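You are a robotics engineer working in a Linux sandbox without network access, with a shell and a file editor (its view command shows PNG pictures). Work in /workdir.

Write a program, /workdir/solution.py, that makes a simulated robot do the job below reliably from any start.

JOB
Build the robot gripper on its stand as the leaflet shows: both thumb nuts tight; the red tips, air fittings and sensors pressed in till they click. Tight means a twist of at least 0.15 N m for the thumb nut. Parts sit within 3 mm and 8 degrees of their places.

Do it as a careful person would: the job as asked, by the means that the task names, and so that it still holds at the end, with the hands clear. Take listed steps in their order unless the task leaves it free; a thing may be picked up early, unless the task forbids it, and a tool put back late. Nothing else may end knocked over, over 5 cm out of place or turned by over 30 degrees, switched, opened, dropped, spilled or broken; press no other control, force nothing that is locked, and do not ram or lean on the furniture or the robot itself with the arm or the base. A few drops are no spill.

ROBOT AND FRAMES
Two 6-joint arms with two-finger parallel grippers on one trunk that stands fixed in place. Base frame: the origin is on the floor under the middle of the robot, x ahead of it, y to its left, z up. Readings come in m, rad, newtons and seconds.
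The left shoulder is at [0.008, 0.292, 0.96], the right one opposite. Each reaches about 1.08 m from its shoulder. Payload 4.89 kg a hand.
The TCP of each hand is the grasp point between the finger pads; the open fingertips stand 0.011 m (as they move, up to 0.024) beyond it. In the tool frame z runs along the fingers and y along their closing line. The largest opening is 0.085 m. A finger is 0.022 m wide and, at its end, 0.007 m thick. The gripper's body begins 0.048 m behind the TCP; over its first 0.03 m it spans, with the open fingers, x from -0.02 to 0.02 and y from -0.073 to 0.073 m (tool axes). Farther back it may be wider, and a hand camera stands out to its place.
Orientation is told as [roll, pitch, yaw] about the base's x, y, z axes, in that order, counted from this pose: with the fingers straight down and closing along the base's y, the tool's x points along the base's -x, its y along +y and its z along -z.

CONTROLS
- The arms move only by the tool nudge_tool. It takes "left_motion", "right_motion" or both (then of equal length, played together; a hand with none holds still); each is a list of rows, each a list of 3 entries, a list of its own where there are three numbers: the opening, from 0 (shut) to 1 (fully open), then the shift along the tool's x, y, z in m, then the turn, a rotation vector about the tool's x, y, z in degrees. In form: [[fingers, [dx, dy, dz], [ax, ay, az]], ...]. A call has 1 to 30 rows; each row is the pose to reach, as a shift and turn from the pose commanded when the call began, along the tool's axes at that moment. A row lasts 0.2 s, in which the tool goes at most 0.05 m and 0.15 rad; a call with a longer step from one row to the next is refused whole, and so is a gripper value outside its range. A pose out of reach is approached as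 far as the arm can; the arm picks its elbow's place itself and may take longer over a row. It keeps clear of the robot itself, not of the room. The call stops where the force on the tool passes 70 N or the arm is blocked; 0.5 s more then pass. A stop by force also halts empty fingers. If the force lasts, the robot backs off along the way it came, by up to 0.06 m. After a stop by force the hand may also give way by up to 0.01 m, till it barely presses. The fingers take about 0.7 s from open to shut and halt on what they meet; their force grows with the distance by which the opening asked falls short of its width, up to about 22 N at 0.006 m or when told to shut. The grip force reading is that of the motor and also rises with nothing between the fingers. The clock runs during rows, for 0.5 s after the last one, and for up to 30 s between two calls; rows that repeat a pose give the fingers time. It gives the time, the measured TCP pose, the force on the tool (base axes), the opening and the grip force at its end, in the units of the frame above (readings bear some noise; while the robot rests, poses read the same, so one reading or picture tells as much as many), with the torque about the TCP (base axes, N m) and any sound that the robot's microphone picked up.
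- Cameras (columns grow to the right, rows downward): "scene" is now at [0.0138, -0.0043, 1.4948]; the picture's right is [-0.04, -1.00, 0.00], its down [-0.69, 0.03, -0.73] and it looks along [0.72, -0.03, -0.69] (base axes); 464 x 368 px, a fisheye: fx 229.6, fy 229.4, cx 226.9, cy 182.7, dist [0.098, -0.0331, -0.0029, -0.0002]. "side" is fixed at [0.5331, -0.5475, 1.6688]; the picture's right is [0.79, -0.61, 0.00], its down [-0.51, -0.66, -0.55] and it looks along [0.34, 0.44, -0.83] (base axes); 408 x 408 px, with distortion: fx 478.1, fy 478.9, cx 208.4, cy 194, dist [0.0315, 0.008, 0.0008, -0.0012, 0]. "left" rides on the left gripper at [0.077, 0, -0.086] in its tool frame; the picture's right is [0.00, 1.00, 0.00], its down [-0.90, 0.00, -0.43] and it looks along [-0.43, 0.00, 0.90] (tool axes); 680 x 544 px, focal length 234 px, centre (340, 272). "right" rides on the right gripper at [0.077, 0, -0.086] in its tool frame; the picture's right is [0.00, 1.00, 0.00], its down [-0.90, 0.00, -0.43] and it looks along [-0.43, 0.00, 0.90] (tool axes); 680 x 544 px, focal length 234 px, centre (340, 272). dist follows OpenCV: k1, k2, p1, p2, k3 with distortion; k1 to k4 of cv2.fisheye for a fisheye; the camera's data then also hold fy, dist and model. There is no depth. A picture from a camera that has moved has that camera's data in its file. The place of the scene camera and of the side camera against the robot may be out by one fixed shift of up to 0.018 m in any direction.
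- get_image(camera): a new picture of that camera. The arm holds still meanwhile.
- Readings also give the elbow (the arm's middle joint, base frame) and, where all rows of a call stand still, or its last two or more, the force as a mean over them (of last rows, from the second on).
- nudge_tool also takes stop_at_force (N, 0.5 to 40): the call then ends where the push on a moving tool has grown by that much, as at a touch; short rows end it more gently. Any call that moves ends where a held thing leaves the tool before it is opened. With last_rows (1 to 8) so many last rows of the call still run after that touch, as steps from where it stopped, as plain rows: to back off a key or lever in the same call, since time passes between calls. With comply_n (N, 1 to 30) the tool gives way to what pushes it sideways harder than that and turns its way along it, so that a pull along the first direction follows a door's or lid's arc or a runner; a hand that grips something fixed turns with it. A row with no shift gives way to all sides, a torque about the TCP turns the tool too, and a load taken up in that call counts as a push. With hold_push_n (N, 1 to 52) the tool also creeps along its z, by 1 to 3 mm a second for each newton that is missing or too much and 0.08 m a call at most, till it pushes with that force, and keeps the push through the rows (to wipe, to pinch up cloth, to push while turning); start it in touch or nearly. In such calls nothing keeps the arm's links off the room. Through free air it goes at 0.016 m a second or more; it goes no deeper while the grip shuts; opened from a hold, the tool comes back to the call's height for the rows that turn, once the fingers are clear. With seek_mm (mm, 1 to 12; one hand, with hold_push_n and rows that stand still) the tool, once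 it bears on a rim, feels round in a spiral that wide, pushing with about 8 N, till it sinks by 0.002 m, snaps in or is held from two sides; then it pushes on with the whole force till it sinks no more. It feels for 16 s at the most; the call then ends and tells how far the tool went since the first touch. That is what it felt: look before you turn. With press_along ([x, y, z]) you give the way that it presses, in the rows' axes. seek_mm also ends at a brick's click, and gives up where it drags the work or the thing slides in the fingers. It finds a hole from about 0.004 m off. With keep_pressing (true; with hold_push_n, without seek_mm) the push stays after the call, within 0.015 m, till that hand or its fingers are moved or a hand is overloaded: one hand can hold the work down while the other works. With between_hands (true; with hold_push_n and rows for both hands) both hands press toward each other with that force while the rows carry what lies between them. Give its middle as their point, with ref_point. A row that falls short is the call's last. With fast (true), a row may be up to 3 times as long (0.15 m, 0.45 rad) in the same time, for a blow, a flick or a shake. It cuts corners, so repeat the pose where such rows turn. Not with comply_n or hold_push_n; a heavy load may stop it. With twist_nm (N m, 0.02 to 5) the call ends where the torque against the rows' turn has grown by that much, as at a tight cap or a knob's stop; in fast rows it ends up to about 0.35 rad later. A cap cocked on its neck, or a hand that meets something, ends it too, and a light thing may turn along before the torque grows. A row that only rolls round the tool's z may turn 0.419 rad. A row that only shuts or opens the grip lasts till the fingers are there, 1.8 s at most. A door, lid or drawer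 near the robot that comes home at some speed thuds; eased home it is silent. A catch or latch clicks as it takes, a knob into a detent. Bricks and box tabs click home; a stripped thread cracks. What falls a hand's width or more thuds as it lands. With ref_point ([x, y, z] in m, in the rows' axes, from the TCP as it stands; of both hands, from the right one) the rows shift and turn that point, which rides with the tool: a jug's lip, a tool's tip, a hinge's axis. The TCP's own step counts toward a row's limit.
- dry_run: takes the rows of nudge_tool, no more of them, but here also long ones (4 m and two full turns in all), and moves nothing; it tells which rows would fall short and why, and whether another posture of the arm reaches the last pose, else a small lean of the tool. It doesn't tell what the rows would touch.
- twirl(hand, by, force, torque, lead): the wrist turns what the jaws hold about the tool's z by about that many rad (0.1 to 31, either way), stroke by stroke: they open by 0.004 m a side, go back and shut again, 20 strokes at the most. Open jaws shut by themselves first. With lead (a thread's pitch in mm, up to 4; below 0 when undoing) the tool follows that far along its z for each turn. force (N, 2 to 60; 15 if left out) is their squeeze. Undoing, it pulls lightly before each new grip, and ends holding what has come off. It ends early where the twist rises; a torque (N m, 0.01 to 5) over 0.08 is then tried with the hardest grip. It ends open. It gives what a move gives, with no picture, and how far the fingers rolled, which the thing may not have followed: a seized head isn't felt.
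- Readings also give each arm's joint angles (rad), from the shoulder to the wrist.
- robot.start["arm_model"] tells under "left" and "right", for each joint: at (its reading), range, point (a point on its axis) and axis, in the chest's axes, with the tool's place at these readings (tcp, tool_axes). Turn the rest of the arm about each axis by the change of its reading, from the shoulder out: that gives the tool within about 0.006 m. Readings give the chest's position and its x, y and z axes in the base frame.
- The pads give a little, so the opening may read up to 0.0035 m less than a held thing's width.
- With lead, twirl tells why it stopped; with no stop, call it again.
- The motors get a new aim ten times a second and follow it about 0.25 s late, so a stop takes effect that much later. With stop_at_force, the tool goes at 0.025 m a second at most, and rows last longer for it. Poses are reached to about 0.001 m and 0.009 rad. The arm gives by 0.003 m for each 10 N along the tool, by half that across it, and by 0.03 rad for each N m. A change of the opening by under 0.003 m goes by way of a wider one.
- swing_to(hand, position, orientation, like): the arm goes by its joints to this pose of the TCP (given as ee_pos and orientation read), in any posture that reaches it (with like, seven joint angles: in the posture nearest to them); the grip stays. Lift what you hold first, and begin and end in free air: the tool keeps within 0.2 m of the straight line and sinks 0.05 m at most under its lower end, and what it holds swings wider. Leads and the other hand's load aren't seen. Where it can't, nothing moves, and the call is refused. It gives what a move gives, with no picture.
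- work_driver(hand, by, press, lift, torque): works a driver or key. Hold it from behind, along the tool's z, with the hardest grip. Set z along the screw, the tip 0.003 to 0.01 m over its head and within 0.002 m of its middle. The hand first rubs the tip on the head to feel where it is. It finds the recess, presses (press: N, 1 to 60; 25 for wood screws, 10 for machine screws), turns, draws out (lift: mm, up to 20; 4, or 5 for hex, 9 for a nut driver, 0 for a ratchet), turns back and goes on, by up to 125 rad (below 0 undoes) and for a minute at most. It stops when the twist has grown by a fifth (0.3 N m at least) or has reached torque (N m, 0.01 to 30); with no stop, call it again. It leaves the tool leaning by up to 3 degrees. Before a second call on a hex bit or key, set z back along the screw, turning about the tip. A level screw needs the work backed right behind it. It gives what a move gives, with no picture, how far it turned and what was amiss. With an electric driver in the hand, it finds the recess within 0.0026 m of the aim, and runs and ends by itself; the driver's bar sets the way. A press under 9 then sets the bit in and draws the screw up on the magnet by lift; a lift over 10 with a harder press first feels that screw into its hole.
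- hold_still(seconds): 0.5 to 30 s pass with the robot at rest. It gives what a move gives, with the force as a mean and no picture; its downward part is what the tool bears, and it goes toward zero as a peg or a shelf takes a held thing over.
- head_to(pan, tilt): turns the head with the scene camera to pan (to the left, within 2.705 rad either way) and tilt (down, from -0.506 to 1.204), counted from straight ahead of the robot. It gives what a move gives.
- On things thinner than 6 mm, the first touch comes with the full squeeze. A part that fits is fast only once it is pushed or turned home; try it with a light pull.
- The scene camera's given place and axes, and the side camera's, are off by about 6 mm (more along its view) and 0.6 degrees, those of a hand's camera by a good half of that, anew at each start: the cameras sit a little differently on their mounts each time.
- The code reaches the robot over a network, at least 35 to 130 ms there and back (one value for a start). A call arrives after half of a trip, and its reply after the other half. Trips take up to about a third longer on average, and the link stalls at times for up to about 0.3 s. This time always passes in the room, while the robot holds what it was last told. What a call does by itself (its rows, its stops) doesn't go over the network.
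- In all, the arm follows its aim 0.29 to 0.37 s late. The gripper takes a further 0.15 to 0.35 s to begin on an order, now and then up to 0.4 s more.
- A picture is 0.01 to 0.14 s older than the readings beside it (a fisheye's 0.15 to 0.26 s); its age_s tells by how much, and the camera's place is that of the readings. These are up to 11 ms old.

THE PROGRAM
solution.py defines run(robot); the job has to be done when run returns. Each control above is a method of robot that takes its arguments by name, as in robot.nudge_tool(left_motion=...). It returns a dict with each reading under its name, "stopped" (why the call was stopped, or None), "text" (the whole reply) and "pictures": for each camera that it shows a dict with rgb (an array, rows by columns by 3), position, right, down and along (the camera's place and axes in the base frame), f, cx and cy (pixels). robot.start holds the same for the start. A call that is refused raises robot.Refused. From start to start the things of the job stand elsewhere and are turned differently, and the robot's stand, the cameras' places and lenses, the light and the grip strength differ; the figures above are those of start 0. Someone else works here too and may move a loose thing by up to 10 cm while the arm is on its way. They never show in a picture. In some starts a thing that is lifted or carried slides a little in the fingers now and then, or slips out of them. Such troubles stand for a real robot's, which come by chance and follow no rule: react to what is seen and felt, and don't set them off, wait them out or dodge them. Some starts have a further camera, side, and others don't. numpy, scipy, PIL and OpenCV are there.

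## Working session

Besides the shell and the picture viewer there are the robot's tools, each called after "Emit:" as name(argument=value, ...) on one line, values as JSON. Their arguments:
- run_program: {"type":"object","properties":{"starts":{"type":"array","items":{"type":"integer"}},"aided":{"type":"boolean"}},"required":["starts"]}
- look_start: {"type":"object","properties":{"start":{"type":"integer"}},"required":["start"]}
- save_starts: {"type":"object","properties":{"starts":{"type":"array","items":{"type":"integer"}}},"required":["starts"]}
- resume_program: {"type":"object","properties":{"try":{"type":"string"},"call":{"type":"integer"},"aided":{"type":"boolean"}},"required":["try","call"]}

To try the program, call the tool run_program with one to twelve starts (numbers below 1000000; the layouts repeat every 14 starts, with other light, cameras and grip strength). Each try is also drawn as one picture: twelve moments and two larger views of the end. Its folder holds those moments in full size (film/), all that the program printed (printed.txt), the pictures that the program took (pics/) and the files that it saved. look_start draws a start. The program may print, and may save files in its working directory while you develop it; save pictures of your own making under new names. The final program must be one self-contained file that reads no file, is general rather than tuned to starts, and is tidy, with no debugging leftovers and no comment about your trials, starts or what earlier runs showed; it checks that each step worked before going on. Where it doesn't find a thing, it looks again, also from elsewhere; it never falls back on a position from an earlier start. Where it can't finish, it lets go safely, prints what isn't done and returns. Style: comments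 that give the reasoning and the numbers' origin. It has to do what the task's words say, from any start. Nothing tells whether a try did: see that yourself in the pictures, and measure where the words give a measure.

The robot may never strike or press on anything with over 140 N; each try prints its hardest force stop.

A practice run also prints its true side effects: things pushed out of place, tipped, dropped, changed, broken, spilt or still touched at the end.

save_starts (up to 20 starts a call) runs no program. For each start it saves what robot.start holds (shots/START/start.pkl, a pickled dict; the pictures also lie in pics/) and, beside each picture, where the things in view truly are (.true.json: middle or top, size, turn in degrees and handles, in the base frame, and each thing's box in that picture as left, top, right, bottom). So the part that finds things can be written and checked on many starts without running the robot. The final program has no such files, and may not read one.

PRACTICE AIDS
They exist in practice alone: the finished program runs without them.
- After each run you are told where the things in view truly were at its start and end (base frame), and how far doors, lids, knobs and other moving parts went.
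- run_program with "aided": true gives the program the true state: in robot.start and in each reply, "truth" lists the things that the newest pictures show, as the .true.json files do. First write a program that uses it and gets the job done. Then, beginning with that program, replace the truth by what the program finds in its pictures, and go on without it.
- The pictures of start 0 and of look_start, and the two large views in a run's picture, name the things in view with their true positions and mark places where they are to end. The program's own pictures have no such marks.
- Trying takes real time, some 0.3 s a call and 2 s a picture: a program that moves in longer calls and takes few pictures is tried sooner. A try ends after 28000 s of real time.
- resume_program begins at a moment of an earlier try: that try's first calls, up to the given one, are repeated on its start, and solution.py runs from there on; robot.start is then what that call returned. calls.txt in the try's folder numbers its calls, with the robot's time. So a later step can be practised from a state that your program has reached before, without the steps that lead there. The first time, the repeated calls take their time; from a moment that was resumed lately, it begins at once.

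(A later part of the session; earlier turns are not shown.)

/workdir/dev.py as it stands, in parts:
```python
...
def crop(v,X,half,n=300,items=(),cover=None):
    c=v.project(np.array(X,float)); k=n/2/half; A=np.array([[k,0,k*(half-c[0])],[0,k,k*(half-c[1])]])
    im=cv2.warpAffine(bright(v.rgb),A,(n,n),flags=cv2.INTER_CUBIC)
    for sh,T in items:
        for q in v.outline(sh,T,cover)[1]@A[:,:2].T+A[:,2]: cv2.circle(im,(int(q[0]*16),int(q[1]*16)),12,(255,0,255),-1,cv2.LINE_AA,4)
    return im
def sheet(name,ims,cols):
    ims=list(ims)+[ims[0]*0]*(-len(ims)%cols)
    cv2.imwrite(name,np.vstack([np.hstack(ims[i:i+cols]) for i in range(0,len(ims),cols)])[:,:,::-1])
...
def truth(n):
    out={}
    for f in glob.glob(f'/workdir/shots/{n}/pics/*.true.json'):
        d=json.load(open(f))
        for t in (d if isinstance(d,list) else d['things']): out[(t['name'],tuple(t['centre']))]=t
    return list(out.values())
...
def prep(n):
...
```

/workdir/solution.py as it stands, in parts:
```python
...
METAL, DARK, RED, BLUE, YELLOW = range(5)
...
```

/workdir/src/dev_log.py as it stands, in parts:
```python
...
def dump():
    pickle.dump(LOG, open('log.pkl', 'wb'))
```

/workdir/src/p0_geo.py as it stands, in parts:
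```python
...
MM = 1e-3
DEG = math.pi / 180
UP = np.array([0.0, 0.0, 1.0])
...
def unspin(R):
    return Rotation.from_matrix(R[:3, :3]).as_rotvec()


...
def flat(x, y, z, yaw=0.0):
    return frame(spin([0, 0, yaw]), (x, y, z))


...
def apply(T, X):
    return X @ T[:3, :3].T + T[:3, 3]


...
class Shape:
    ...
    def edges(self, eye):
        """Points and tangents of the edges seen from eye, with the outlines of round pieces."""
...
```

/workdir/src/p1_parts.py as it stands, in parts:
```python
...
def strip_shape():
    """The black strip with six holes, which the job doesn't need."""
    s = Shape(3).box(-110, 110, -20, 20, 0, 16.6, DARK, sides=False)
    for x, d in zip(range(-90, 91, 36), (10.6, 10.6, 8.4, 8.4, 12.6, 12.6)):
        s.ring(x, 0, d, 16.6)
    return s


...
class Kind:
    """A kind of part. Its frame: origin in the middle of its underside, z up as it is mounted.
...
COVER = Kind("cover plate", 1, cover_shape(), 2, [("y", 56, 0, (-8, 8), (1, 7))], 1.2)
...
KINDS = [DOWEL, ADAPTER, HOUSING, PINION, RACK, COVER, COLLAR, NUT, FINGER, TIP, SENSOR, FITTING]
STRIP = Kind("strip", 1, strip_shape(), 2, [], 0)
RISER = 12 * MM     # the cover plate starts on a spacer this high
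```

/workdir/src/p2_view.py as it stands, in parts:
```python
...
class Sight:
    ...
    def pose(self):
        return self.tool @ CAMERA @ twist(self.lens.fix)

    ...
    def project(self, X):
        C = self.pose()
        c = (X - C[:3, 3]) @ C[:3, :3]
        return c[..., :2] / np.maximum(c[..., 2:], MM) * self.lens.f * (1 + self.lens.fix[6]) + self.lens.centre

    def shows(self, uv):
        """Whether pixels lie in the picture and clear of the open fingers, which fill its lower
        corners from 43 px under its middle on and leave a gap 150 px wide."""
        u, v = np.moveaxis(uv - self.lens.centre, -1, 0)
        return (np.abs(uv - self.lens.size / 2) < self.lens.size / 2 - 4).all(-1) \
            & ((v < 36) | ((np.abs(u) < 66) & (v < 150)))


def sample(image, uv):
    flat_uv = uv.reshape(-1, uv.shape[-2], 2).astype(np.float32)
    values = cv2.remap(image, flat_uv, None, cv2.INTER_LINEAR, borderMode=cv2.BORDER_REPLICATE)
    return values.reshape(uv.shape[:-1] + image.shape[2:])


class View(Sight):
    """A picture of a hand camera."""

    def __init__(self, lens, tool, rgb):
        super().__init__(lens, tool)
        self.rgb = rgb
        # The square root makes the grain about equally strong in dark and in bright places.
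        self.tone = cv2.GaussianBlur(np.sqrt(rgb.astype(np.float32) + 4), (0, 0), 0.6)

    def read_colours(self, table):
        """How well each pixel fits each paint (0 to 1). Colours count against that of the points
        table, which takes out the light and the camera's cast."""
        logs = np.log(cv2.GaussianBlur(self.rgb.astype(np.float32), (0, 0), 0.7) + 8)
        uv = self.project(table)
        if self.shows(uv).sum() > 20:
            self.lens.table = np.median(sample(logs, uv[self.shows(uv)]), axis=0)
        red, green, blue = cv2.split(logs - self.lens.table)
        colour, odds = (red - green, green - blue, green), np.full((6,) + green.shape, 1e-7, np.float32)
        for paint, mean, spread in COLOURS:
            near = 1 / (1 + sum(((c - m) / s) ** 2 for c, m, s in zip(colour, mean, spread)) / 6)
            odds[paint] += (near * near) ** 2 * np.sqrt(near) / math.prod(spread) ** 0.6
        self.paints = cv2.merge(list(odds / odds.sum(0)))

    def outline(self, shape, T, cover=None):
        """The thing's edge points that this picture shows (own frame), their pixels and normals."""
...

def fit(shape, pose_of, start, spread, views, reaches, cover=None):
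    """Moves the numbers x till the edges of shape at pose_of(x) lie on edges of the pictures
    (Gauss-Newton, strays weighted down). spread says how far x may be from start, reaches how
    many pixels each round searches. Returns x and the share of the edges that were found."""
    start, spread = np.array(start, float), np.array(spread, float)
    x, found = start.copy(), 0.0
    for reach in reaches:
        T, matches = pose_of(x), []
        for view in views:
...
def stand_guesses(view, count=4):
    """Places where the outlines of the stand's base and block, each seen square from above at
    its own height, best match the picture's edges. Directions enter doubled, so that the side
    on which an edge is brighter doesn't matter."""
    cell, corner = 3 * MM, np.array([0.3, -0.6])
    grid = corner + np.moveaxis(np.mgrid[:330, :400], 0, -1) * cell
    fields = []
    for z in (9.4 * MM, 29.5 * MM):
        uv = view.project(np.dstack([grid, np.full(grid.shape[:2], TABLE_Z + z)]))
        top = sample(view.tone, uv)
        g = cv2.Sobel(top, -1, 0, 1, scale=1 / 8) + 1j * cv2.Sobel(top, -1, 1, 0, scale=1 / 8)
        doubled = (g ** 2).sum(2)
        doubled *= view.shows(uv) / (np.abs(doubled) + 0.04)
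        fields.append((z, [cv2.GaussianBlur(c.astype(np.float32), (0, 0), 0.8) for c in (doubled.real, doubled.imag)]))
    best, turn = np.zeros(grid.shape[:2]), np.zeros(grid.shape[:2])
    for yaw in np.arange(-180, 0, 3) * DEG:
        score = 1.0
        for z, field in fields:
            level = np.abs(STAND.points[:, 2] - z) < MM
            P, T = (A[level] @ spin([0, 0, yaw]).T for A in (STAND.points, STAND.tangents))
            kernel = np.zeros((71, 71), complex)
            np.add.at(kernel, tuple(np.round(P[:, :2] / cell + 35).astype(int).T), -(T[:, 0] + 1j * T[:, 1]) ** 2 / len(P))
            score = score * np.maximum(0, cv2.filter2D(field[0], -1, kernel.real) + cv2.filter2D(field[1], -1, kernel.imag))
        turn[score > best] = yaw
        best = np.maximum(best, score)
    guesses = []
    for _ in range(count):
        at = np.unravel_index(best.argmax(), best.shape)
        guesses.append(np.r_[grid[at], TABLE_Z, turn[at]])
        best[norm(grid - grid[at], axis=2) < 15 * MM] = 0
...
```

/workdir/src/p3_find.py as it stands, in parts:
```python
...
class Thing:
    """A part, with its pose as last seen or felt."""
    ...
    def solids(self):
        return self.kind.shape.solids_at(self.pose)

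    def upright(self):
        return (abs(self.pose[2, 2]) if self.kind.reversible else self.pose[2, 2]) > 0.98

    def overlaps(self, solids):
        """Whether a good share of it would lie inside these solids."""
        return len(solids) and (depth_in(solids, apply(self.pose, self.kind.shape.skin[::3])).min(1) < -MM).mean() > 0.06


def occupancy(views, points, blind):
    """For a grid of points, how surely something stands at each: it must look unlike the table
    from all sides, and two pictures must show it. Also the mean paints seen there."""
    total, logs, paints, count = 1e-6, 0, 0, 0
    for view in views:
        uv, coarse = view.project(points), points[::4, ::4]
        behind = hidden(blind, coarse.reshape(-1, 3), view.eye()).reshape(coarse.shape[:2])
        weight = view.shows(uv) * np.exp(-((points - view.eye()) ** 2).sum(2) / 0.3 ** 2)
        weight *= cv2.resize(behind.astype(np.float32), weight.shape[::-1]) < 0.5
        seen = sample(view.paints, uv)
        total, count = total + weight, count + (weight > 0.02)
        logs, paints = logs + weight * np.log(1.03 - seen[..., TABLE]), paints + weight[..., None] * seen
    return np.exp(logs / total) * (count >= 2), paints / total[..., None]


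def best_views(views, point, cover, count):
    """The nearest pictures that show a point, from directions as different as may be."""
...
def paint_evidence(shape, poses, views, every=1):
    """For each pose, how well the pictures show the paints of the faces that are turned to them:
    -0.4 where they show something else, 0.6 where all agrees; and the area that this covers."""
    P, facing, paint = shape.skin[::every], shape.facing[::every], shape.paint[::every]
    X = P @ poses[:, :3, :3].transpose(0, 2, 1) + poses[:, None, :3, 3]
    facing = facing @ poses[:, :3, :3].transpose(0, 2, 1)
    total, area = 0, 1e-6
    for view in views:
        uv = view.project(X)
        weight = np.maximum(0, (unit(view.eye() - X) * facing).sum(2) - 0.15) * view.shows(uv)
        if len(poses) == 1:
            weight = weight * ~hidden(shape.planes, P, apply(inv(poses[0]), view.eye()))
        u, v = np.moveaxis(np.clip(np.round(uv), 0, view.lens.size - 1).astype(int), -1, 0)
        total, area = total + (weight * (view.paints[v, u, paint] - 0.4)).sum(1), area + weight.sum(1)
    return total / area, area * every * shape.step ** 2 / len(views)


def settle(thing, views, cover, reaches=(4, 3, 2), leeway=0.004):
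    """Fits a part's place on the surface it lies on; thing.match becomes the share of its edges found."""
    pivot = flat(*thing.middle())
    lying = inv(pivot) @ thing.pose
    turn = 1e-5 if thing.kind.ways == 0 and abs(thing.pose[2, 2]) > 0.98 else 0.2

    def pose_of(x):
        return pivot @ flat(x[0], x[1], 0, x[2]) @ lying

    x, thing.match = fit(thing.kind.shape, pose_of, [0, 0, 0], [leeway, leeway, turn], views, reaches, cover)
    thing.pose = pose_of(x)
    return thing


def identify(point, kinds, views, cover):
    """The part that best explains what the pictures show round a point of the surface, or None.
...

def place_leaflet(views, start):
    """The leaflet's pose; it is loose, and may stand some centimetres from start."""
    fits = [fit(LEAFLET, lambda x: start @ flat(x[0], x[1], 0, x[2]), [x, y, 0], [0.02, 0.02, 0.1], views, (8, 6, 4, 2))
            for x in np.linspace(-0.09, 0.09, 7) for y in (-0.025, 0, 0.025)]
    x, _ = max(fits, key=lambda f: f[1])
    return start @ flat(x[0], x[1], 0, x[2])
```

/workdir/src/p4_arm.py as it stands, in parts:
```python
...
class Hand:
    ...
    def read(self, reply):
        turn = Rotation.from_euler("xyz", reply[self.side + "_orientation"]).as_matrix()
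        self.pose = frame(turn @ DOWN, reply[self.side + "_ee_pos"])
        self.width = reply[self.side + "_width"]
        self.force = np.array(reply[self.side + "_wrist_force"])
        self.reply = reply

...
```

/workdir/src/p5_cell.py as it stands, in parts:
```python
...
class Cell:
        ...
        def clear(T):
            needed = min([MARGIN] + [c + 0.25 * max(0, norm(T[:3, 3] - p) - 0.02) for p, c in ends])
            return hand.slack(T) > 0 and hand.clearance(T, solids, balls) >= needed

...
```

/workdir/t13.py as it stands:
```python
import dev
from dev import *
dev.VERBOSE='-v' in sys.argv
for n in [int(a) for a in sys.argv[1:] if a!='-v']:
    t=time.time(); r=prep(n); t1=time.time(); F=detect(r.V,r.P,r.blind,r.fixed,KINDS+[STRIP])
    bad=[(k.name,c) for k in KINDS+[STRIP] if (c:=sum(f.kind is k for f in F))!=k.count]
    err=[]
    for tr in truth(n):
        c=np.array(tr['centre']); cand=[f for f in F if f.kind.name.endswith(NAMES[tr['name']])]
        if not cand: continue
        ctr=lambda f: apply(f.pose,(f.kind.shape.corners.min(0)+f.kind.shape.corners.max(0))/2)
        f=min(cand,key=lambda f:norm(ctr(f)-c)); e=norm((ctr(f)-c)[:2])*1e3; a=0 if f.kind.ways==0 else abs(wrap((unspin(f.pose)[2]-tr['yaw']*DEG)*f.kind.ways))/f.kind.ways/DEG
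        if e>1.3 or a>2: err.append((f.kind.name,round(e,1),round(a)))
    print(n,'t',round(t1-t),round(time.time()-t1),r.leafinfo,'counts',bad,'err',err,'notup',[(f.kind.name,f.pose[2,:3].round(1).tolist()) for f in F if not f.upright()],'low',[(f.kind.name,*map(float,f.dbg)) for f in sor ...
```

```bash
cd /workdir && timeout 550 python3 t13.py 0 -v | cut -c1-230 | head -50
```

```text
True [0.74 0.11 0.74] 1.0 4 [(np.float64(3.73), 'cover plate', [0.0, 0.0, 1.0], np.float64(0.64), np.float64(0.55), 1065), (np.float64(2.7), 'cover plate', [-0.0, 0.0, -1.0], np.float64(0.51), np.float64(0.55), 1065), (np.float64(
True [0.821 0.253 0.74 ] 0.99 4 [(np.float64(5.53), 'adapter plate', [0.0, 0.0, 1.0], np.float64(0.85), np.float64(0.57), 1110), (np.float64(-0.87), 'adapter plate', [0.0, 0.0, 1.0], np.float64(0.14), np.float64(0.4), 1117), (np.f
True [0.925 0.16  0.74 ] 0.95 4 [(np.float64(0.02), 'housing', [0.0, 0.0, 1.0], np.float64(0.26), np.float64(0.36), 1562), (np.float64(-0.3), 'housing', [0.0, 1.0, 0.0], np.float64(0.22), np.float64(0.34), 894), (np.float64(-0.34)
True [ 0.926 -0.275  0.74 ] 0.9 4 [(np.float64(6.05), 'strip', [-0.0, 0.0, -1.0], np.float64(0.88), np.float64(0.57), 1279), (np.float64(5.09), 'strip', [0.0, 0.0, 1.0], np.float64(0.77), np.float64(0.56), 1280), (np.float64(1.82)
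False [ 0.674 -0.213  0.74 ] 1.03 4 [(np.float64(2.34), 'red tip', [0.0, 0.0, 1.0], np.float64(0.77), np.float64(0.57), 94), (np.float64(1.74), 'red tip', [0.0, 1.0, 0.0], np.float64(0.62), np.float64(0.58), 93), (np.float64(1.7),
False [ 0.768 -0.404  0.74 ] 1.03 4 [(np.float64(2.65), 'red tip', [0.0, 0.0, 1.0], np.float64(0.87), np.float64(0.58), 84), (np.float64(1.95), 'red tip', [-0.0, 0.0, -1.0], np.float64(0.68), np.float64(0.58), 84), (np.float64(1.9
False [ 0.863 -0.213  0.74 ] 1.02 4 [(np.float64(2.16), 'thumb nut', [0.0, 0.0, 1.0], np.float64(0.77), np.float64(0.6), 69), (np.float64(0.86), 'thumb nut', [1.0, 0.3, 0.0], np.float64(0.4), np.float64(0.59), 72), (np.float64(0.8
False [ 0.695 -0.268  0.74 ] 1.02 4 [(np.float64(2.29), 'thumb nut', [0.0, 0.0, 1.0], np.float64(0.81), np.float64(0.56), 71), (np.float64(1.09), 'thumb nut', [1.0, 0.3, 0.0], np.float64(0.48), np.float64(0.55), 74), (np.float64(0
False [ 0.676 -0.001  0.74 ] 1.0 4 [(np.float64(1.86), 'pinion', [0.0, 0.0, 1.0], np.float64(0.73), np.float64(0.58), 54), (np.float64(0.87), 'pinion', [1.0, 0.3, 0.0], np.float64(0.45), np.float64(0.52), 60), (np.float64(0.84), '
False [0.663 0.223 0.74 ] 0.99 4 [(np.float64(2.36), 'rack', [0.0, 0.0, 1.0], np.float64(0.74), np.float64(0.38), 184), (np.float64(1.61), 'rack', [0.0, 0.0, 1.0], np.float64(0.62), np.float64(0.29), 180), (np.float64(0.44), 'rack
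False [0.628 0.125 0.74 ] 0.96 3 [(np.float64(1.74), 'collar', [0.0, 0.0, 1.0], np.float64(0.8), np.float64(0.43), 40), (np.float64(0.83), 'collar', [1.0, 0.3, 0.0], np.float64(0.53), np.float64(0.41), 33), (np.float64(0.8), 'coll
False [ 0.694 -0.152  0.74 ] 0.96 4 [(np.float64(1.76), 'collar', [0.0, 0.0, 1.0], np.float64(0.8), np.float64(0.48), 39), (np.float64(0.27), 'collar', [1.0, 0.3, 0.0], np.float64(0.32), np.float64(0.44), 30), (np.float64(0.24), '
False [ 1.033 -0.337  0.74 ] 0.9 4 [(np.float64(2.14), 'finger', [0.0, 0.0, 1.0], np.float64(0.67), np.float64(0.36), 238), (np.float64(0.25), 'finger', [0.0, 0.0, 1.0], np.float64(0.34), np.float64(0.28), 214), (np.float64(-0.1),
False [ 1.076 -0.397  0.74 ] 0.88 4 [(np.float64(0.79), 'finger', [0.0, 0.0, 1.0], np.float64(0.43), np.float64(0.32), 218), (np.float64(0.12), 'rack', [-1.0, 0.0, -0.2], np.float64(0.33), np.float64(0.25), 178), (np.float64(-0.29
False [1.047 0.228 0.74 ] 0.87 4 [(np.float64(1.91), 'rack', [0.0, 0.0, 1.0], np.float64(0.65), np.float64(0.38), 179), (np.float64(1.41), 'rack', [0.0, 0.0, 1.0], np.float64(0.55), np.float64(0.36), 182), (np.float64(0.8), 'rack'
False [ 0.862 -0.414  0.74 ] 0.68 4 [(np.float64(1.43), 'sensor', [0.0, 0.0, 1.0], np.float64(0.68), np.float64(0.36), 55), (np.float64(-0.01), 'dowel', [1.0, 0.3, 0.0], np.float64(0.36), np.float64(0.09), 48), (np.float64(-0.01),
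False [0.956 0.162 0.74 ] 0.68 4 [(np.float64(-0.12), 'rack', [0.0, 0.0, 1.0], np.float64(0.21), np.float64(0.4), 174), (np.float64(-0.16), 'finger', [0.0, 1.0, 0.0], np.float64(0.24), np.float64(0.33), 236), (np.float64(-0.34), '
False [0.955 0.162 0.74 ] 0.68 4 [(np.float64(-0.09), 'rack', [0.0, 0.0, 1.0], np.float64(0.22), np.float64(0.41), 173), (np.float64(-0.26), 'finger', [0.0, 1.0, 0.0], np.float64(0.22), np.float64(0.33), 236), (np.float64(-0.42), 
False [ 1.08  -0.311  0.74 ] 0.67 4 [(np.float64(1.51), 'air fitting', [0.0, 0.0, 1.0], np.float64(0.69), np.float64(0.4), 55)]
False [ 0.751 -0.162  0.74 ] 0.67 4 [(np.float64(1.43), 'air fitting', [0.0, 0.0, 1.0], np.float64(0.7), np.float64(0.46), 38)]
False [0.955 0.133 0.74 ] 0.65 4 [(np.float64(-0.41), 'finger', [-1.0, 0.0, -0.2], np.float64(0.2), np.float64(0.3), 259), (np.float64(-0.53), 'rack', [0.0, -1.0, 0.0], np.float64(0.18), np.float64(0.28), 230), (np.float64(-0.54),
False [0.955 0.148 0.74 ] 0.65 4 [(np.float64(-0.31), 'finger', [0.0, 1.0, 0.0], np.float64(0.21), np.float64(0.33), 229), (np.float64(-0.38), 'rack', [0.0, 1.0, 0.0], np.float64(0.18), np.float64(0.35), 222), (np.float64(-0.43), 
False [0.958 0.206 0.74 ] 0.61 4 [(np.float64(0.47), 'rack', [0.0, 1.0, 0.0], np.float64(0.33), np.float64(0.4), 217), (np.float64(0.26), 'rack', [0.0, 0.0, 1.0], np.float64(0.3), np.float64(0.39), 172), (np.float64(-0.05), 'rack'
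False [0.957 0.202 0.74 ] 0.61 4 [(np.float64(0.4), 'rack', [0.0, 0.0, 1.0], np.float64(0.32), np.float64(0.42), 163), (np.float64(0.18), 'rack', [0.0, 0.0, 1.0], np.float64(0.28), np.float64(0.39), 169), (np.float64(0.01), 'rack'
False [0.958 0.228 0.74 ] 0.6 4 [(np.float64(0.19), 'rack', [0.0, 0.0, 1.0], np.float64(0.33), np.float64(0.29), 157), (np.float64(-0.12), 'rack', [0.0, -1.0, 0.0], np.float64(0.27), np.float64(0.28), 207), (np.float64(-0.34), 'ra
False [0.959 0.228 0.74 ] 0.6 4 [(np.float64(0.29), 'rack', [0.0, 0.0, 1.0], np.float64(0.35), np.float64(0.28), 158), (np.float64(-0.09), 'rack', [0.5, 0.0, -0.9], np.float64(0.29), np.float64(0.21), 156), (np.float64(-0.39), 'ra
False [0.957 0.182 0.74 ] 0.59 4 [(np.float64(-0.06), 'rack', [0.0, 1.0, 0.0], np.float64(0.26), np.float64(0.32), 238), (np.float64(-0.07), 'rack', [0.5, 0.0, -0.9], np.float64(0.25), np.float64(0.34), 162), (np.float64(-0.14), '
False [0.957 0.188 0.74 ] 0.59 4 [(np.float64(-0.07), 'rack', [0.5, 0.0, -0.9], np.float64(0.25), np.float64(0.34), 162), (np.float64(-0.07), 'rack', [0.0, -1.0, 0.0], np.float64(0.27), np.float64(0.3), 223), (np.float64(-0.13), '
False [ 1.106 -0.309  0.74 ] 0.59 3 [(np.float64(-0.07), 'dowel', [1.0, 0.3, 0.0], np.float64(0.33), np.float64(0.12), 42), (np.float64(-0.07), 'dowel', [1.0, 0.3, 0.0], np.float64(0.33), np.float64(0.12), 42), (np.float64(-0.55),
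False [ 1.111 -0.308  0.74 ] 0.59 3 [(np.float64(-0.07), 'dowel', [1.0, 0.3, 0.0], np.float64(0.33), np.float64(0.11), 42), (np.float64(-0.29), 'dowel', [1.0, 0.3, 0.0], np.float64(0.27), np.float64(0.1), 42), (np.float64(-0.51), 
False [0.912 0.071 0.74 ] 0.58 4 [(np.float64(-0.5), 'finger', [0.0, 0.0, 1.0], np.float64(0.23), np.float64(0.15), 163), (np.float64(-0.55), 'rack', [-1.0, 0.0, -0.2], np.float64(0.18), np.float64(0.23), 116), (np.float64(-0.59),
False [0.905 0.072 0.74 ] 0.58 4 [(np.float64(-0.09), 'rack', [-1.0, 0.0, -0.2], np.float64(0.27), np.float64(0.27), 165), (np.float64(-0.26), 'finger', [0.0, 0.0, 1.0], np.float64(0.27), np.float64(0.2), 215), (np.float64(-0.32),
False [0.957 0.175 0.74 ] 0.58 4 [(np.float64(-0.28), 'rack', [0.0, 0.0, 1.0], np.float64(0.19), np.float64(0.37), 167), (np.float64(-0.31), 'rack', [0.0, 1.0, 0.0], np.float64(0.21), np.float64(0.34), 239), (np.float64(-0.33), 'r
False [0.957 0.174 0.74 ] 0.58 4 [(np.float64(-0.18), 'rack', [0.0, 0.0, 1.0], np.float64(0.21), np.float64(0.38), 167), (np.float64(-0.26), 'finger', [0.0, 1.0, 0.0], np.float64(0.23), np.float64(0.3), 233), (np.float64(-0.3), 'r
False [0.975 0.136 0.74 ] 0.57 4 [(np.float64(0.38), 'rack', [0.0, 0.0, 1.0], np.float64(0.32), np.float64(0.41), 177), (np.float64(0.02), 'finger', [-1.0, 0.0, -0.2], np.float64(0.28), np.float64(0.31), 252), (np.float64(-0.07), 
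False [0.977 0.15  0.74 ] 0.57 4 [(np.float64(0.17), 'rack', [0.0, 0.0, 1.0], np.float64(0.3), np.float64(0.34), 162), (np.float64(-0.15), 'finger', [0.0, -0.9, -0.4], np.float64(0.28), np.float64(0.23), 235), (np.float64(-0.2), '
False [0.976 0.116 0.74 ] 0.57 4 [(np.float64(0.31), 'rack', [-1.0, 0.0, -0.2], np.float64(0.31), np.float64(0.4), 155), (np.float64(0.23), 'rack', [0.0, 0.0, 1.0], np.float64(0.28), np.float64(0.41), 187), (np.float64(0.14), 'rac
False [0.977 0.136 0.74 ] 0.57 4 [(np.float64(0.2), 'rack', [0.0, 0.0, 1.0], np.float64(0.28), np.float64(0.39), 187), (np.float64(0.18), 'rack', [0.0, 0.0, 1.0], np.float64(0.28), np.float64(0.39), 175), (np.float64(0.16), 'finge
False [0.707 0.119 0.74 ] 0.57 4 [(np.float64(0.37), 'collar', [1.0, 0.3, 0.0], np.float64(0.34), np.float64(0.46), 33), (np.float64(0.36), 'collar', [1.0, 0.3, 0.0], np.float64(0.34), np.float64(0.46), 33), (np.float64(0.02), 'co
False [ 0.668 -0.332  0.74 ] 0.56 4 [(np.float64(1.27), 'sensor', [0.0, 0.0, 1.0], np.float64(0.7), np.float64(0.23), 49)]
False [0.954 0.124 0.74 ] 0.55 4 [(np.float64(-0.53), 'finger', [0.0, 1.0, 0.0], np.float64(0.18), np.float64(0.28), 223), (np.float64(-0.54), 'rack', [0.0, 0.0, 1.0], np.float64(0.19), np.float64(0.25), 183), (np.float64(-0.61), 
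False [0.955 0.136 0.74 ] 0.55 4 [(np.float64(-0.3), 'finger', [0.0, 1.0, 0.0], np.float64(0.21), np.float64(0.32), 229), (np.float64(-0.43), 'finger', [1.0, 0.0, -0.2], np.float64(0.2), np.float64(0.31), 267), (np.float64(-0.43),
False [0.977 0.102 0.74 ] 0.55 4 [(np.float64(0.43), 'rack', [0.5, 0.0, -0.9], np.float64(0.3), np.float64(0.46), 192), (np.float64(0.32), 'rack', [0.0, 0.0, 1.0], np.float64(0.3), np.float64(0.42), 188), (np.float64(0.19), 'rack'
False [0.977 0.122 0.74 ] 0.55 4 [(np.float64(0.43), 'finger', [0.0, 1.0, 0.0], np.float64(0.34), np.float64(0.36), 237), (np.float64(0.35), 'rack', [0.5, 0.0, -0.9], np.float64(0.32), np.float64(0.39), 189), (np.float64(0.34), 'r
False [0.958 0.215 0.74 ] 0.54 4 [(np.float64(-0.08), 'rack', [0.0, 1.0, 0.0], np.float64(0.23), np.float64(0.38), 235), (np.float64(-0.16), 'rack', [0.0, 0.0, 1.0], np.float64(0.25), np.float64(0.3), 201), (np.float64(-0.19), 'ra
False [0.957 0.216 0.74 ] 0.54 4 [(np.float64(0.53), 'rack', [0.0, 1.0, 0.0], np.float64(0.35), np.float64(0.39), 235), (np.float64(-0.03), 'rack', [0.0, 0.0, 1.0], np.float64(0.27), np.float64(0.31), 201), (np.float64(-0.05), 'ra
False [0.953 0.117 0.74 ] 0.54 4 [(np.float64(-0.45), 'finger', [0.0, 1.0, 0.0], np.float64(0.2), np.float64(0.28), 236), (np.float64(-0.48), 'rack', [0.0, -1.0, 0.0], np.float64(0.19), np.float64(0.28), 229), (np.float64(-0.49), 
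False [0.953 0.124 0.74 ] 0.54 4 [(np.float64(-0.47), 'rack', [0.0, 0.0, 1.0], np.float64(0.16), np.float64(0.33), 161), (np.float64(-0.48), 'rack', [0.0, 0.0, 1.0], np.float64(0.2), np.float64(0.25), 205), (np.float64(-0.55), 'fi
False [0.695 0.097 0.74 ] 0.52 4 [(np.float64(0.49), 'dowel', [1.0, 0.3, 0.0], np.float64(0.62), np.float64(-0.16), 48), (np.float64(0.49), 'dowel', [1.0, 0.3, 0.0], np.float64(0.62), np.float64(-0.16), 48), (np.float64(0.29), 'co
False [0.926 0.07  0.74 ] 0.51 4 [(np.float64(-0.07), 'dowel', [1.0, 0.3, 0.0], np.float64(0.32), np.float64(0.16), 48), (np.float64(-0.07), 'dowel', [1.0, 0.3, 0.0], np.float64(0.32), np.float64(0.15), 48), (np.float64(-0.46), 'rTraceback (most recent call last):
  File "/workdir/t13.py", line 5, in <module>
    t=time.time(); r=prep(n); t1=time.time(); F=detect(r.V,r.P,r.blind,r.fixed,KINDS+[STRIP])
                                                ~~~~~~^^^^^^^^^^^^^^^^^^^^^^^^^^^^^^^^^^^^^^^
  File "<string>", line 668, in detect
BrokenPipeError: [Errno 32] Broken pipe
```

```bash
cd /workdir && cat > t15.py <<'E'
from dev import *
ims=[]
for n,name,kind in ((0,'gripper housing',HOUSING),(1,'gripper housing',HOUSING),(0,'gripper finger',FINGER)):
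    r=prep(n)
    tr=[t for t in truth(n) if t['name']==name][-1]; c=np.array(tr['centre']); print(tr['centre'],tr['yaw'])
    p=np.r_[c[:2],.74]; V=best_views(r.V,p,r.fixed,4)
    th=settle(Thing(kind,flat(*p,tr['yaw']*DEG)),V,r.fixed); print(th.match,paint_evidence(kind.shape,th.pose[None],V))
    g=identify(p,[kind],V,r.fixed); print(g.match,g.pose[:3,3],unspin(g.pose)/DEG)
    ims+=[crop(v,c,110 if kind is HOUSING else 50,300,[(kind.shape,th.pose)]) for v in V]
sheet('v/a.png',ims,4)
E
python3 t15.py
```

```text
[0.921, 0.159, 0.758] -96.0
0.682740757114149 (array([0.395]), array([1526.809]))
0.6830558380722833 [0.921 0.159 0.74 ] [ 0.     0.    83.477]
[0.866, 0.324, 0.758] -89.0
0.783122234232427 (array([0.351]), array([1647.802]))
0.7829501883456201 [0.866 0.324 0.74 ] [ 0.     0.    90.793]
[1.076, -0.396, 0.77] -78.0
0.5343968113878443 (array([0.321]), array([217.921]))
0.5322234161712949 [ 1.076 -0.396  0.74 ] [  0.      0.    -77.859]
```

View /workdir/v/a.png

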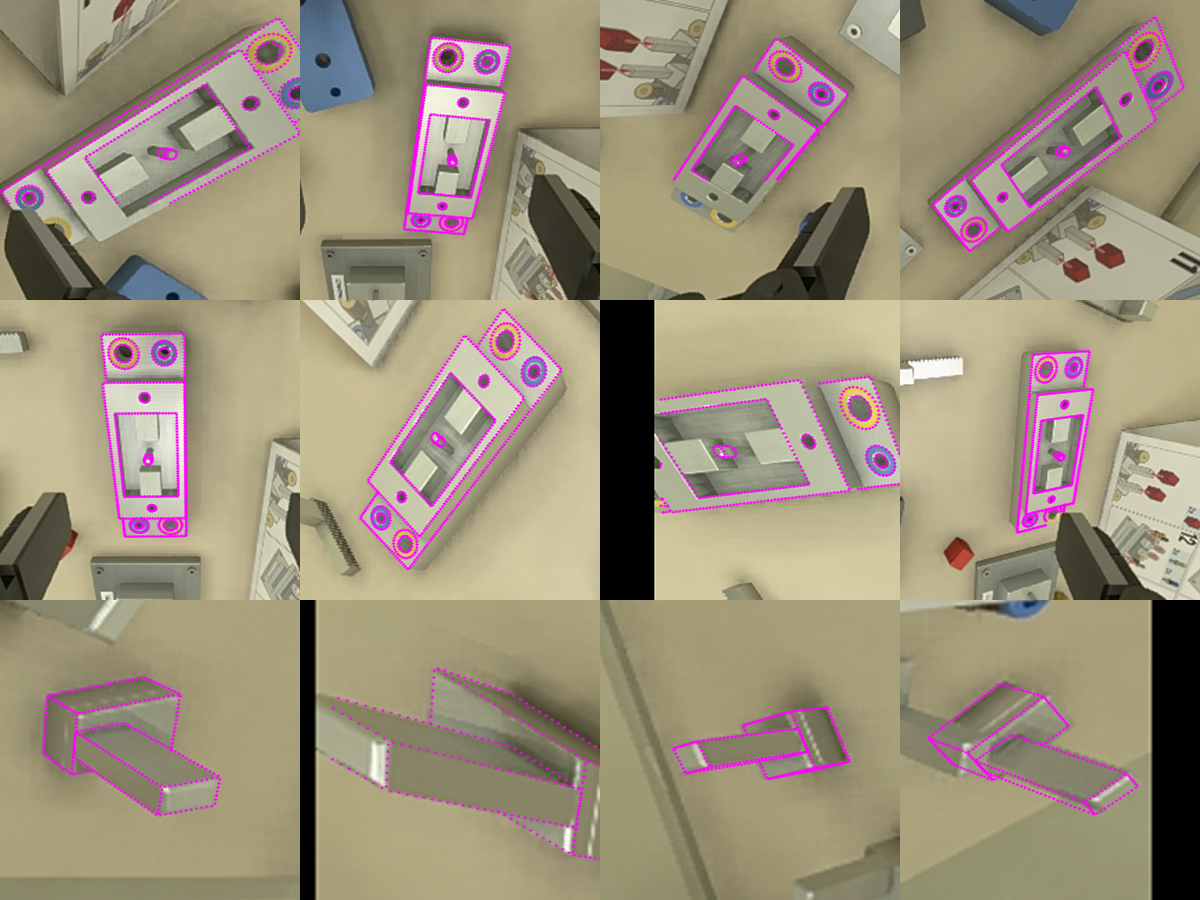

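```bash
cd /workdir && python3 - <<'E'
s=open('src/p2_view.py').read()
s=s.replace('''        self.tone = cv2.GaussianBlur(np.sqrt(rgb.astype(np.float32) + 4), (0, 0), 0.6)
''','''        self.tone = cv2.GaussianBlur(np.sqrt(rgb.astype(np.float32) + 4), (0, 0), 0.6)
        self.ridges = ridges(self.tone)
''')
s=s.replace('''class View(Sight):''','''def ridges(tone):
    """The edges of a picture, each with a strength of up to 1. Their directions are doubled, so
    that it doesn't matter on which side an edge is brighter."""
    doubled = ((cv2.Sobel(tone, -1, 1, 0, scale=1 / 8) + 1j * cv2.Sobel(tone, -1, 0, 1, scale=1 / 8)) ** 2).sum(2)
    doubled /= np.abs(doubled) + 0.04
    return cv2.GaussianBlur(np.dstack([doubled.real, doubled.imag]).astype(np.float32), (0, 0), 0.8)


class View(Sight):''')
s=s.replace('''        self.paints = cv2.merge(list(odds / odds.sum(0)))''','''        self.paints = cv2.merge(list((odds / odds.sum(0) * 255).astype(np.uint8)))''')
s=s.replace("How well each pixel fits each paint (0 to 1)","How well each pixel fits each paint (0 to 255)")
s=s.replace('''def fit(shape, pose_of,''','''def scan(shape, pose_of, steps, counts, views, cover=None):
    """Tries a grid of the numbers x, so many steps either way from 0, for the one that lays the
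    edges of shape at pose_of(x) best on those of the pictures."""
    grid = np.array(list(itertools.product(*(range(-n, n + 1) for n in counts))))
    score = -1e-3 * norm(grid, axis=1)
    for view in views:
        P, uv, normal = (A[::len(A) // 100 | 1] for A in view.outline(shape, pose_of(np.zeros(len(steps))), cover))
        if len(P):
            moves = np.array([view.project(apply(pose_of(d), P)) - uv for d in np.diag(steps)])
            doubled = np.c_[normal[:, 0] ** 2 - normal[:, 1] ** 2, 2 * normal.prod(1)]
            score += (sample(view.ridges, uv + np.tensordot(grid, moves, 1)) * doubled).sum(2).mean(1)
    return grid[score.argmax()] * steps


def fit(shape, pose_of,''')
s=s.replace('''        top = sample(view.tone, uv)
        g = cv2.Sobel(top, -1, 0, 1, scale=1 / 8) + 1j * cv2.Sobel(top, -1, 1, 0, scale=1 / 8)
        doubled = (g ** 2).sum(2)
        doubled *= view.shows(uv) / (np.abs(doubled) + 0.04)
        fields.append((z, [cv2.GaussianBlur(c.astype(np.float32), (0, 0), 0.8) for c in (doubled.real, doubled.imag)]))
''','''        fields.append((z, cv2.split(ridges(sample(view.tone, uv)) * view.shows(uv)[..., None])))
''')
s=s.replace("-(T[:, 0] + 1j * T[:, 1]) ** 2 / len(P))","-(T[:, 1] + 1j * T[:, 0]) ** 2 / len(P))")
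s=s.replace('''its own height, best match the picture's edges. Directions enter doubled, so that the side
    on which an edge is brighter doesn't matter."""''','''its own height, best match the picture's edges."""''')
open('src/p2_view.py','w').write(s)

s=open('src/p3_find.py').read()
s=s.replace("seen = sample(view.paints, uv)\n","seen = sample(view.paints, uv) / 255\n").replace("(view.paints[v, u, paint] - 0.4)","(view.paints[v, u, paint] / 255 - 0.4)")
a=s.index('def settle'); b=s.index('def place_leaflet')
s=s[:a]+'''def settle(thing, views, cover, leeway=0.004):
    """Fits a part's place on the surface it lies on, within leeway of where it is thought to be.
    thing.match becomes the share of its edges that were found."""
    pivot = flat(*thing.middle())
    lying = inv(pivot) @ thing.pose
    turns = not (thing.kind.ways == 0 and abs(thing.pose[2, 2]) > 0.98)

    def pose_of(x):
        return pivot @ flat(x[0], x[1], 0, x[2]) @ lying

    shift = max(MM, leeway / 5)
    x = scan(thing.kind.shape, pose_of, [shift, shift, min(4 * DEG, 2.5 * shift / thing.kind.size)],
             [round(leeway / shift)] * 2 + [4 * turns], views, cover)
    x, thing.match = fit(thing.kind.shape, pose_of, x, [0.003, 0.003, 0.1 if turns else 1e-5], views, (3, 2, 2), cover)
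    thing.pose = pose_of(x)
    return thing


def identify(point, kinds, views, cover):
    """The part that best explains what the pictures show round a point of the surface, or None.
    Every way in which each kind can lie is tried by its colours, the best ones by their edges."""
    guesses = []
    for kind in kinds:
        step = max(0.003, kind.size / 22)
        shifts = [(x, y, 0) for x in range(-2, 3) for y in range(-2, 3) if x * x + y * y < 8]
        for rest, lift in itertools.product(kind.rests, (0, RISER) if kind is COVER else (0,)):
            standing = abs(rest[2, 2]) > 0.98
            span = 1 if standing and kind.ways == 0 else 180 if standing and kind.ways == 2 else 360
            turns = np.array([flat(*point + lift * UP, a * DEG) @ rest for a in range(0, span, 15 if kind.size < 0.1 else 8)])
            poses = np.repeat(turns, len(shifts), 0)
            poses[:, :3, 3] += np.tile(shifts, (len(turns), 1)) * step
            evidence, area = paint_evidence(kind.shape, poses, views[:3], len(kind.shape.skin) // 90 | 1)
            scores = (evidence * np.sqrt(area)).reshape(len(turns), -1) * (1.3 if rest is kind.rests[0] else 1)
            for _ in range(min(3 if rest is kind.rests[0] else 1, len(turns))):
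                turn, shift = np.unravel_index(scores.argmax(), scores.shape)
                guesses.append((scores.max(), Thing(kind, poses[turn * len(shifts) + shift]), step))
                scores[np.arange(turn - 1, turn + 2) % len(turns)] = -99
    best, best_score = None, 0
    for score, thing, step in sorted(guesses, key=lambda g: -g[0])[:10]:
        if score > 0:
            settle(thing, views, cover, 1.3 * step)
            evidence, area = (a[0] for a in paint_evidence(thing.kind.shape, thing.pose[None], views))
            score = (thing.match - 0.4 + 0.4 * evidence + 0.05 * thing.upright()) * area ** 0.3
            thing.dbg = (round(float(thing.match), 2), round(float(evidence), 2))
            DBG.append((round(float(score), 2), thing.kind.name, thing.pose[2, :3].round(1).tolist(), *thing.dbg))
            # A part shows over half of its edges and most of its paints; other things seldom both.
            if score > best_score and thing.match > 0.45 and thing.match + evidence / 2 > 0.65 and not thing.overlaps(cover):
                best, best_score = thing, score
    return best


DBG = []


def detect(views, points, blind, cover, wanted):
    """The wanted parts (a list of kinds) that the pictures show over a grid of points (2 mm apart)
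    of the table, the big ones first. blind hides the table; cover is all that is known to stand on it."""
    filled, paints = occupancy(views, points + 6 * MM * UP, blind)
    found, wanted = [], list(wanted)

    def strike_out(solids):
        for solid in solids:
            for z in (2 * MM, 12 * MM):
                filled[(points @ solid[:, :3].T + z * solid[:, 2] - solid[:, 3]).max(2) < 5 * MM] = 0

    strike_out(cover)
    for big, blur, least in ((True, 8, 0.55), (False, 2, 0.2)):
        tried = np.zeros(filled.shape, bool)
        for _ in range(8 + 2 * len(wanted)):
            kinds = [k for k in dict.fromkeys(wanted) if (k.size > 0.1) == big]
            peaks = cv2.GaussianBlur(filled, (0, 0), blur) * ~tried
            if not kinds or peaks.max() < least:
                break
            # From the peak to the middle of the blob round it.
            at = points[np.unravel_index(peaks.argmax(), peaks.shape)]
            tried |= norm(points - at, axis=2) < (0.04 if big else 0.015)
            blobs = cv2.connectedComponents((peaks > 0.55 * peaks.max()).astype(np.uint8))[1]
            blob = (blobs == blobs.flat[peaks.argmax()]) & (norm(points - at, axis=2) < (0.2 if big else 0.05))
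            seen = np.average(paints[blob], 0, filled[blob] + 1e-6)
            kinds = [k for k in kinds if seen @ np.r_[k.paint > 0.08, 0] > 0.15]
            middle = points[blob].mean(0)
            for seed in [middle] + [at] * int(norm(at - middle) > 4 * MM):
                near = best_views(views, seed, cover, 4)
                DBG.clear()
                thing = identify(seed, kinds, near, cover) if len(near) > 1 else None
                if VERBOSE: print(big, seed, round(peaks.max(), 2), len(near), sorted(DBG, reverse=True)[:2])
                if thing:
                    thing.dbg += (round(float(peaks.max()), 2),)
                    found.append(thing)
                    wanted.remove(thing.kind)
                    cover = np.concatenate([cover, thing.solids()])
                    strike_out(thing.solids())
                    break
    return found


VERBOSE = False


'''+s[b:]
open('src/p3_find.py','w').write(s)
s=open('src/p1_parts.py').read()
s=s.replace('''STRIP = Kind("strip", 1, strip_shape(), 2, [], 0)
''','''STRIP = Kind("strip", 1, strip_shape(), 2, [], 0)
STRIP.rests = STRIP.rests[:1]
''')
open('src/p1_parts.py','w').write(s)
E
sed -i 's/KINDS+\[STRIP\])$/[k for k in KINDS+[STRIP] for _ in range(k.count)])/; s/r.leafinfo,//' t13.py
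(timeout 550 python3 t13.py 0 1 2 3 5 6 > /tmp/a.txt 2>&1 &  timeout 550 python3 t13.py 7 8 9 10 11 13 > /tmp/b.txt 2>&1; wait; cat /tmp/a.txt /tmp/b.txt | sed 's/np.float64//g' | cut -c1-420)
```

```text
0 t 4 16 counts [] err [] notup [] low [('finger', 0.56, 0.32, 0.88), ('cover plate', 0.64, 0.55, 1.0), ('rack', 0.65, 0.38, 0.87)]
1 t 4 23 counts [('sensor', 1)] err [('sensor', (99.0), 0)] notup [] low [('dowel', 0.6, 0.38, 0.54), ('cover plate', 0.62, 0.5, 0.99), ('finger', 0.63, 0.39, 0.95)]
2 t 3 21 counts [('air fitting', 1)] err [('air fitting', (144.0), 0)] notup [] low [('finger', 0.58, 0.34, 0.97), ('finger', 0.63, 0.49, 1.01), ('rack', 0.66, 0.37, 1.0)]
3 t 3 17 counts [('air fitting', 1)] err [] notup [] low [('finger', 0.59, 0.44, 1.01), ('sensor', 0.6, 0.34, 0.61), ('collar', 0.61, 0.3, 0.96)]
5 t 3 25 counts [('air fitting', 1)] err [] notup [] low [('dowel', 0.62, 0.33, 0.55), ('finger', 0.62, 0.4, 0.89), ('finger', 0.63, 0.42, 0.95)]
6 t 3 14 counts [] err [] notup [] low [('dowel', 0.59, 0.33, 0.51), ('sensor', 0.61, 0.33, 0.66), ('cover plate', 0.61, 0.54, 0.98)]
7 t 4 19 counts [] err [] notup [] low [('finger', 0.63, 0.49, 0.99), ('finger', 0.63, 0.4, 0.84), ('air fitting', 0.66, 0.43, 0.64)]
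8 t 4 15 counts [] err [] notup [('dowel', [1.0, 0.3, 0.0])] low [('rack', 0.59, 0.42, 0.92), ('finger', 0.62, 0.43, 0.97), ('air fitting', 0.63, 0.42, 0.58)]
9 t 3 18 counts [('air fitting', 1)] err [('air fitting', (197.1), 0)] notup [] low [('air fitting', 0.51, 0.4, 0.52), ('finger', 0.53, 0.38, 0.95), ('dowel', 0.56, 0.37, 0.65)]
10 t 3 17 counts [] err [('red tip', (0.2), 2)] notup [] low [('rack', 0.62, 0.15, 0.82), ('finger', 0.65, 0.44, 1.0), ('air fitting', 0.65, 0.38, 0.5)]
11 t 3 16 counts [] err [] notup [] low [('rack', 0.55, 0.26, 0.87), ('finger', 0.62, 0.28, 0.97), ('rack', 0.62, 0.35, 0.94)]
13 t 3 18 counts [] err [] notup [] low [('finger', 0.61, 0.34, 0.66), ('rack', 0.63, 0.38, 0.88), ('pinion', 0.63, 0.55, 1.01)]
```

```bash
cd /workdir && cat > t15.py <<'E'
import dev
from dev import *
ims=[]
for n,name,kind in ((1,'jaw sensor',SENSOR),(2,'air fitting',FITTING),(9,'air fitting',FITTING)):
    r=prep(n); filled,paints=occupancy(r.V,r.P+6*MM*UP,r.blind)
    for tr in [t for t in truth(n) if t['name']==name]:
        c=np.array(tr['centre']); p=np.r_[c[:2],.74]; V=best_views(r.V,p,r.fixed,4)
        i=np.unravel_index(norm(r.P-p,axis=2).argmin(),filled.shape)
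        th=settle(Thing(kind,flat(*p)),V,r.fixed); print(n,apply(inv(r.stand),c),len(V),round(th.match,2),paint_evidence(kind.shape,th.pose[None],V),cv2.GaussianBlur(filled,(0,0),2)[i],paints[i])
        ims+=[crop(v,c,40,200) for v in V]+[np.zeros((200,200,3),np.uint8)]*(4-len(V))+[cv2.resize(np.dstack([cv2.getRectSubPix((filled*240).astype(np.uint8),(40,40),(float(i[1]),float(i[0])))]*3),(200,200),interpolation=0)]
sheet('v/a.png',ims,5)
E
python3 t15.py
```

```text
1 [ 0.163 -0.054  0.024] 4 0.63 (array([0.26]), array([52.366])) 0.40301259566080405 [0.338 0.01  0.    0.    0.013 0.632]
2 [0.185 0.099 0.019] 4 0.65 (array([0.297]), array([41.402])) 0.9306425878323991 [0.06  0.735 0.016 0.    0.17  0.012]
9 [ 0.079 -0.162  0.019] 4 0.6 (array([0.442]), array([33.8])) 0.8025031682759604 [0.289 0.386 0.    0.092 0.148 0.078]
```

View /workdir/v/a.png

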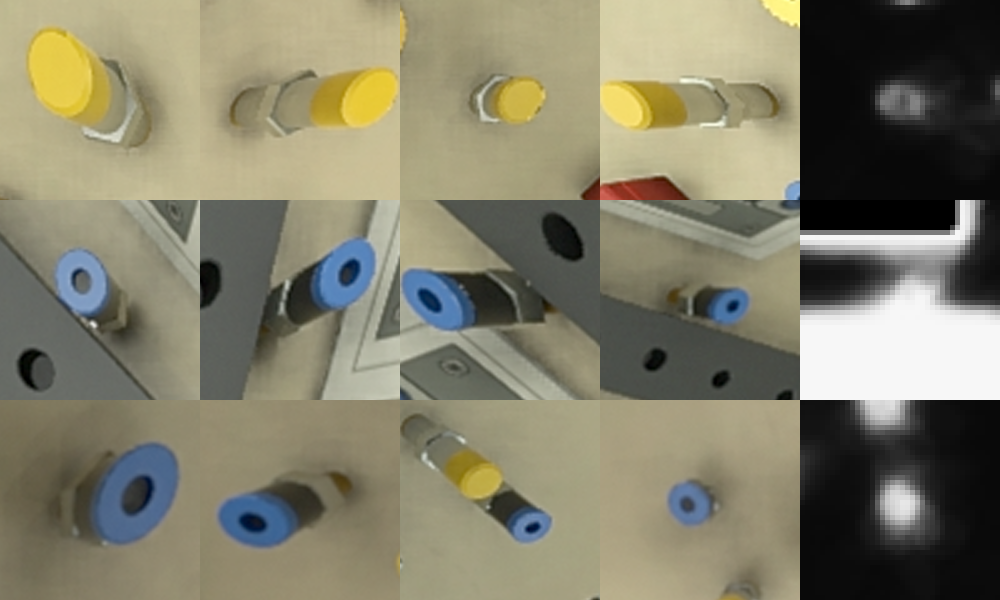

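```bash
cd /workdir && python3 - <<'E'
s=open('src/p3_find.py').read()
a=s.index('def detect'); b=s.index('VERBOSE = False')
s=s[:a]+'''def detect(views, points, blind, cover, wanted):
    """The wanted parts (a list of kinds) that the pictures show over a grid of points (2 mm apart)
    of the table. blind hides the table; cover is all that is known to stand on it. The big parts
    go first; then sensors and fittings by their caps, since their stems mirror the table."""
    found, wanted = [], list(wanted)
    low = occupancy(views, points + 6 * MM * UP, blind)
    rounds = [([k for k in wanted if k.size > 0.1], 6 * MM, None, 8, 0.55), ([SENSOR], 44 * MM, YELLOW, 1.5, 0.55),
              ([FITTING], 36 * MM, BLUE, 1.5, 0.4), ([k for k in wanted if k.size < 0.1], 6 * MM, None, 2, 0.2)]
    for kinds, height, cap, blur, least in rounds:
        if not set(kinds) & set(wanted):
            continue
        filled, paints = low if cap is None else occupancy(views, points + height * UP, blind)
        filled = filled * (1 if cap is None else paints[..., cap])
        tried, struck = np.zeros(filled.shape, bool), 0
        for _ in range(8 + 2 * len(kinds)):
            for solid, z in itertools.product(cover[struck:], (height - 4 * MM, height + 6 * MM)):
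                filled[(points @ solid[:, :3].T + z * solid[:, 2] - solid[:, 3]).max(2) < 5 * MM] = 0
            peaks, struck = cv2.GaussianBlur(filled, (0, 0), blur) * ~tried, len(cover)
            if not set(kinds) & set(wanted) or peaks.max() < least:
                break
            # From the peak to the middle of the blob round it.
            at = points[np.unravel_index(peaks.argmax(), peaks.shape)]
            tried |= norm(points - at, axis=2) < (4 + 4.5 * blur) * MM
            blobs = cv2.connectedComponents((peaks > 0.55 * peaks.max()).astype(np.uint8))[1]
            blob = (blobs == blobs.flat[peaks.argmax()]) & (norm(points - at, axis=2) < 25 * blur * MM)
            middle, seen = points[blob].mean(0), np.average(paints[blob], 0, filled[blob] + 1e-6)
            likely = [k for k in dict.fromkeys(wanted) if k in kinds and seen @ np.r_[k.paint > 0.08, 0] > 0.15]
            for seed in [middle] + [at] * int(norm(at - middle) > 4 * MM):
                near = best_views(views, seed, cover, 4)
                DBG.clear()
                thing = identify(seed, likely, near, cover) if len(near) > 1 else None
                if VERBOSE: print(cap, seed, round(peaks.max(), 2), len(near), sorted(DBG, reverse=True)[:2])
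                if thing:
                    thing.dbg += (round(float(peaks.max()), 2),)
                    found.append(thing)
                    wanted.remove(thing.kind)
                    cover = np.concatenate([cover, thing.solids()])
                    break
    return found


'''+s[b:]
open('src/p3_find.py','w').write(s)
E
cat >> t13.py <<'E'
    pickle.dump(dict(stand=r.stand,leaf=r.leaf,things=[(f.kind.name,f.pose) for f in F]),open(f'/workdir/old/lay{n}.pkl','wb'))
E
(timeout 550 python3 t13.py 0 1 2 3 5 6 > /tmp/a.txt 2>&1 &  timeout 550 python3 t13.py 7 8 9 10 11 13 > /tmp/b.txt 2>&1; wait; cat /tmp/a.txt /tmp/b.txt | sed 's/np.float64//g' | cut -c1-420)
```

```text
0 t 4 20 counts [] err [] notup [] low [('finger', 0.56, 0.32, 0.88), ('cover plate', 0.64, 0.55, 1.0), ('rack', 0.65, 0.38, 0.87)]
1 t 4 27 counts [('sensor', 1)] err [('sensor', (99.1), 0)] notup [] low [('dowel', 0.6, 0.38, 0.54), ('cover plate', 0.62, 0.5, 0.99), ('finger', 0.63, 0.39, 0.95)]
2 t 3 27 counts [('air fitting', 1)] err [('air fitting', (144.0), 0)] notup [] low [('finger', 0.58, 0.34, 0.97), ('finger', 0.63, 0.49, 1.01), ('rack', 0.66, 0.37, 1.0)]
3 t 3 23 counts [('air fitting', 1)] err [] notup [] low [('finger', 0.59, 0.44, 1.01), ('sensor', 0.6, 0.34, 0.98), ('collar', 0.61, 0.3, 0.96)]
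5 t 3 32 counts [('air fitting', 1)] err [] notup [] low [('finger', 0.62, 0.4, 0.9), ('dowel', 0.62, 0.33, 0.55), ('finger', 0.63, 0.42, 0.95)]
6 t 3 18 counts [] err [] notup [] low [('dowel', 0.59, 0.33, 0.51), ('sensor', 0.6, 0.33, 0.99), ('cover plate', 0.61, 0.54, 0.98)]
7 t 4 21 counts [] err [] notup [] low [('finger', 0.63, 0.49, 0.99), ('finger', 0.63, 0.4, 0.84), ('air fitting', 0.66, 0.43, 0.64)]
8 t 5 18 counts [] err [] notup [('dowel', [1.0, 0.3, 0.0])] low [('rack', 0.59, 0.42, 0.92), ('finger', 0.62, 0.43, 0.97), ('air fitting', 0.63, 0.42, 0.58)]
9 t 3 23 counts [('air fitting', 1)] err [('air fitting', (197.1), 0)] notup [] low [('air fitting', 0.51, 0.4, 0.52), ('finger', 0.53, 0.38, 0.95), ('dowel', 0.56, 0.37, 0.65)]
10 t 3 23 counts [] err [('red tip', (0.2), 2)] notup [] low [('rack', 0.62, 0.15, 0.82), ('finger', 0.65, 0.44, 1.0), ('air fitting', 0.65, 0.38, 0.97)]
11 t 3 22 counts [] err [] notup [] low [('rack', 0.55, 0.26, 0.87), ('finger', 0.62, 0.28, 0.97), ('rack', 0.62, 0.35, 0.94)]
13 t 3 24 counts [] err [] notup [] low [('finger', 0.61, 0.34, 0.66), ('rack', 0.63, 0.38, 0.88), ('pinion', 0.63, 0.55, 1.01)]
```

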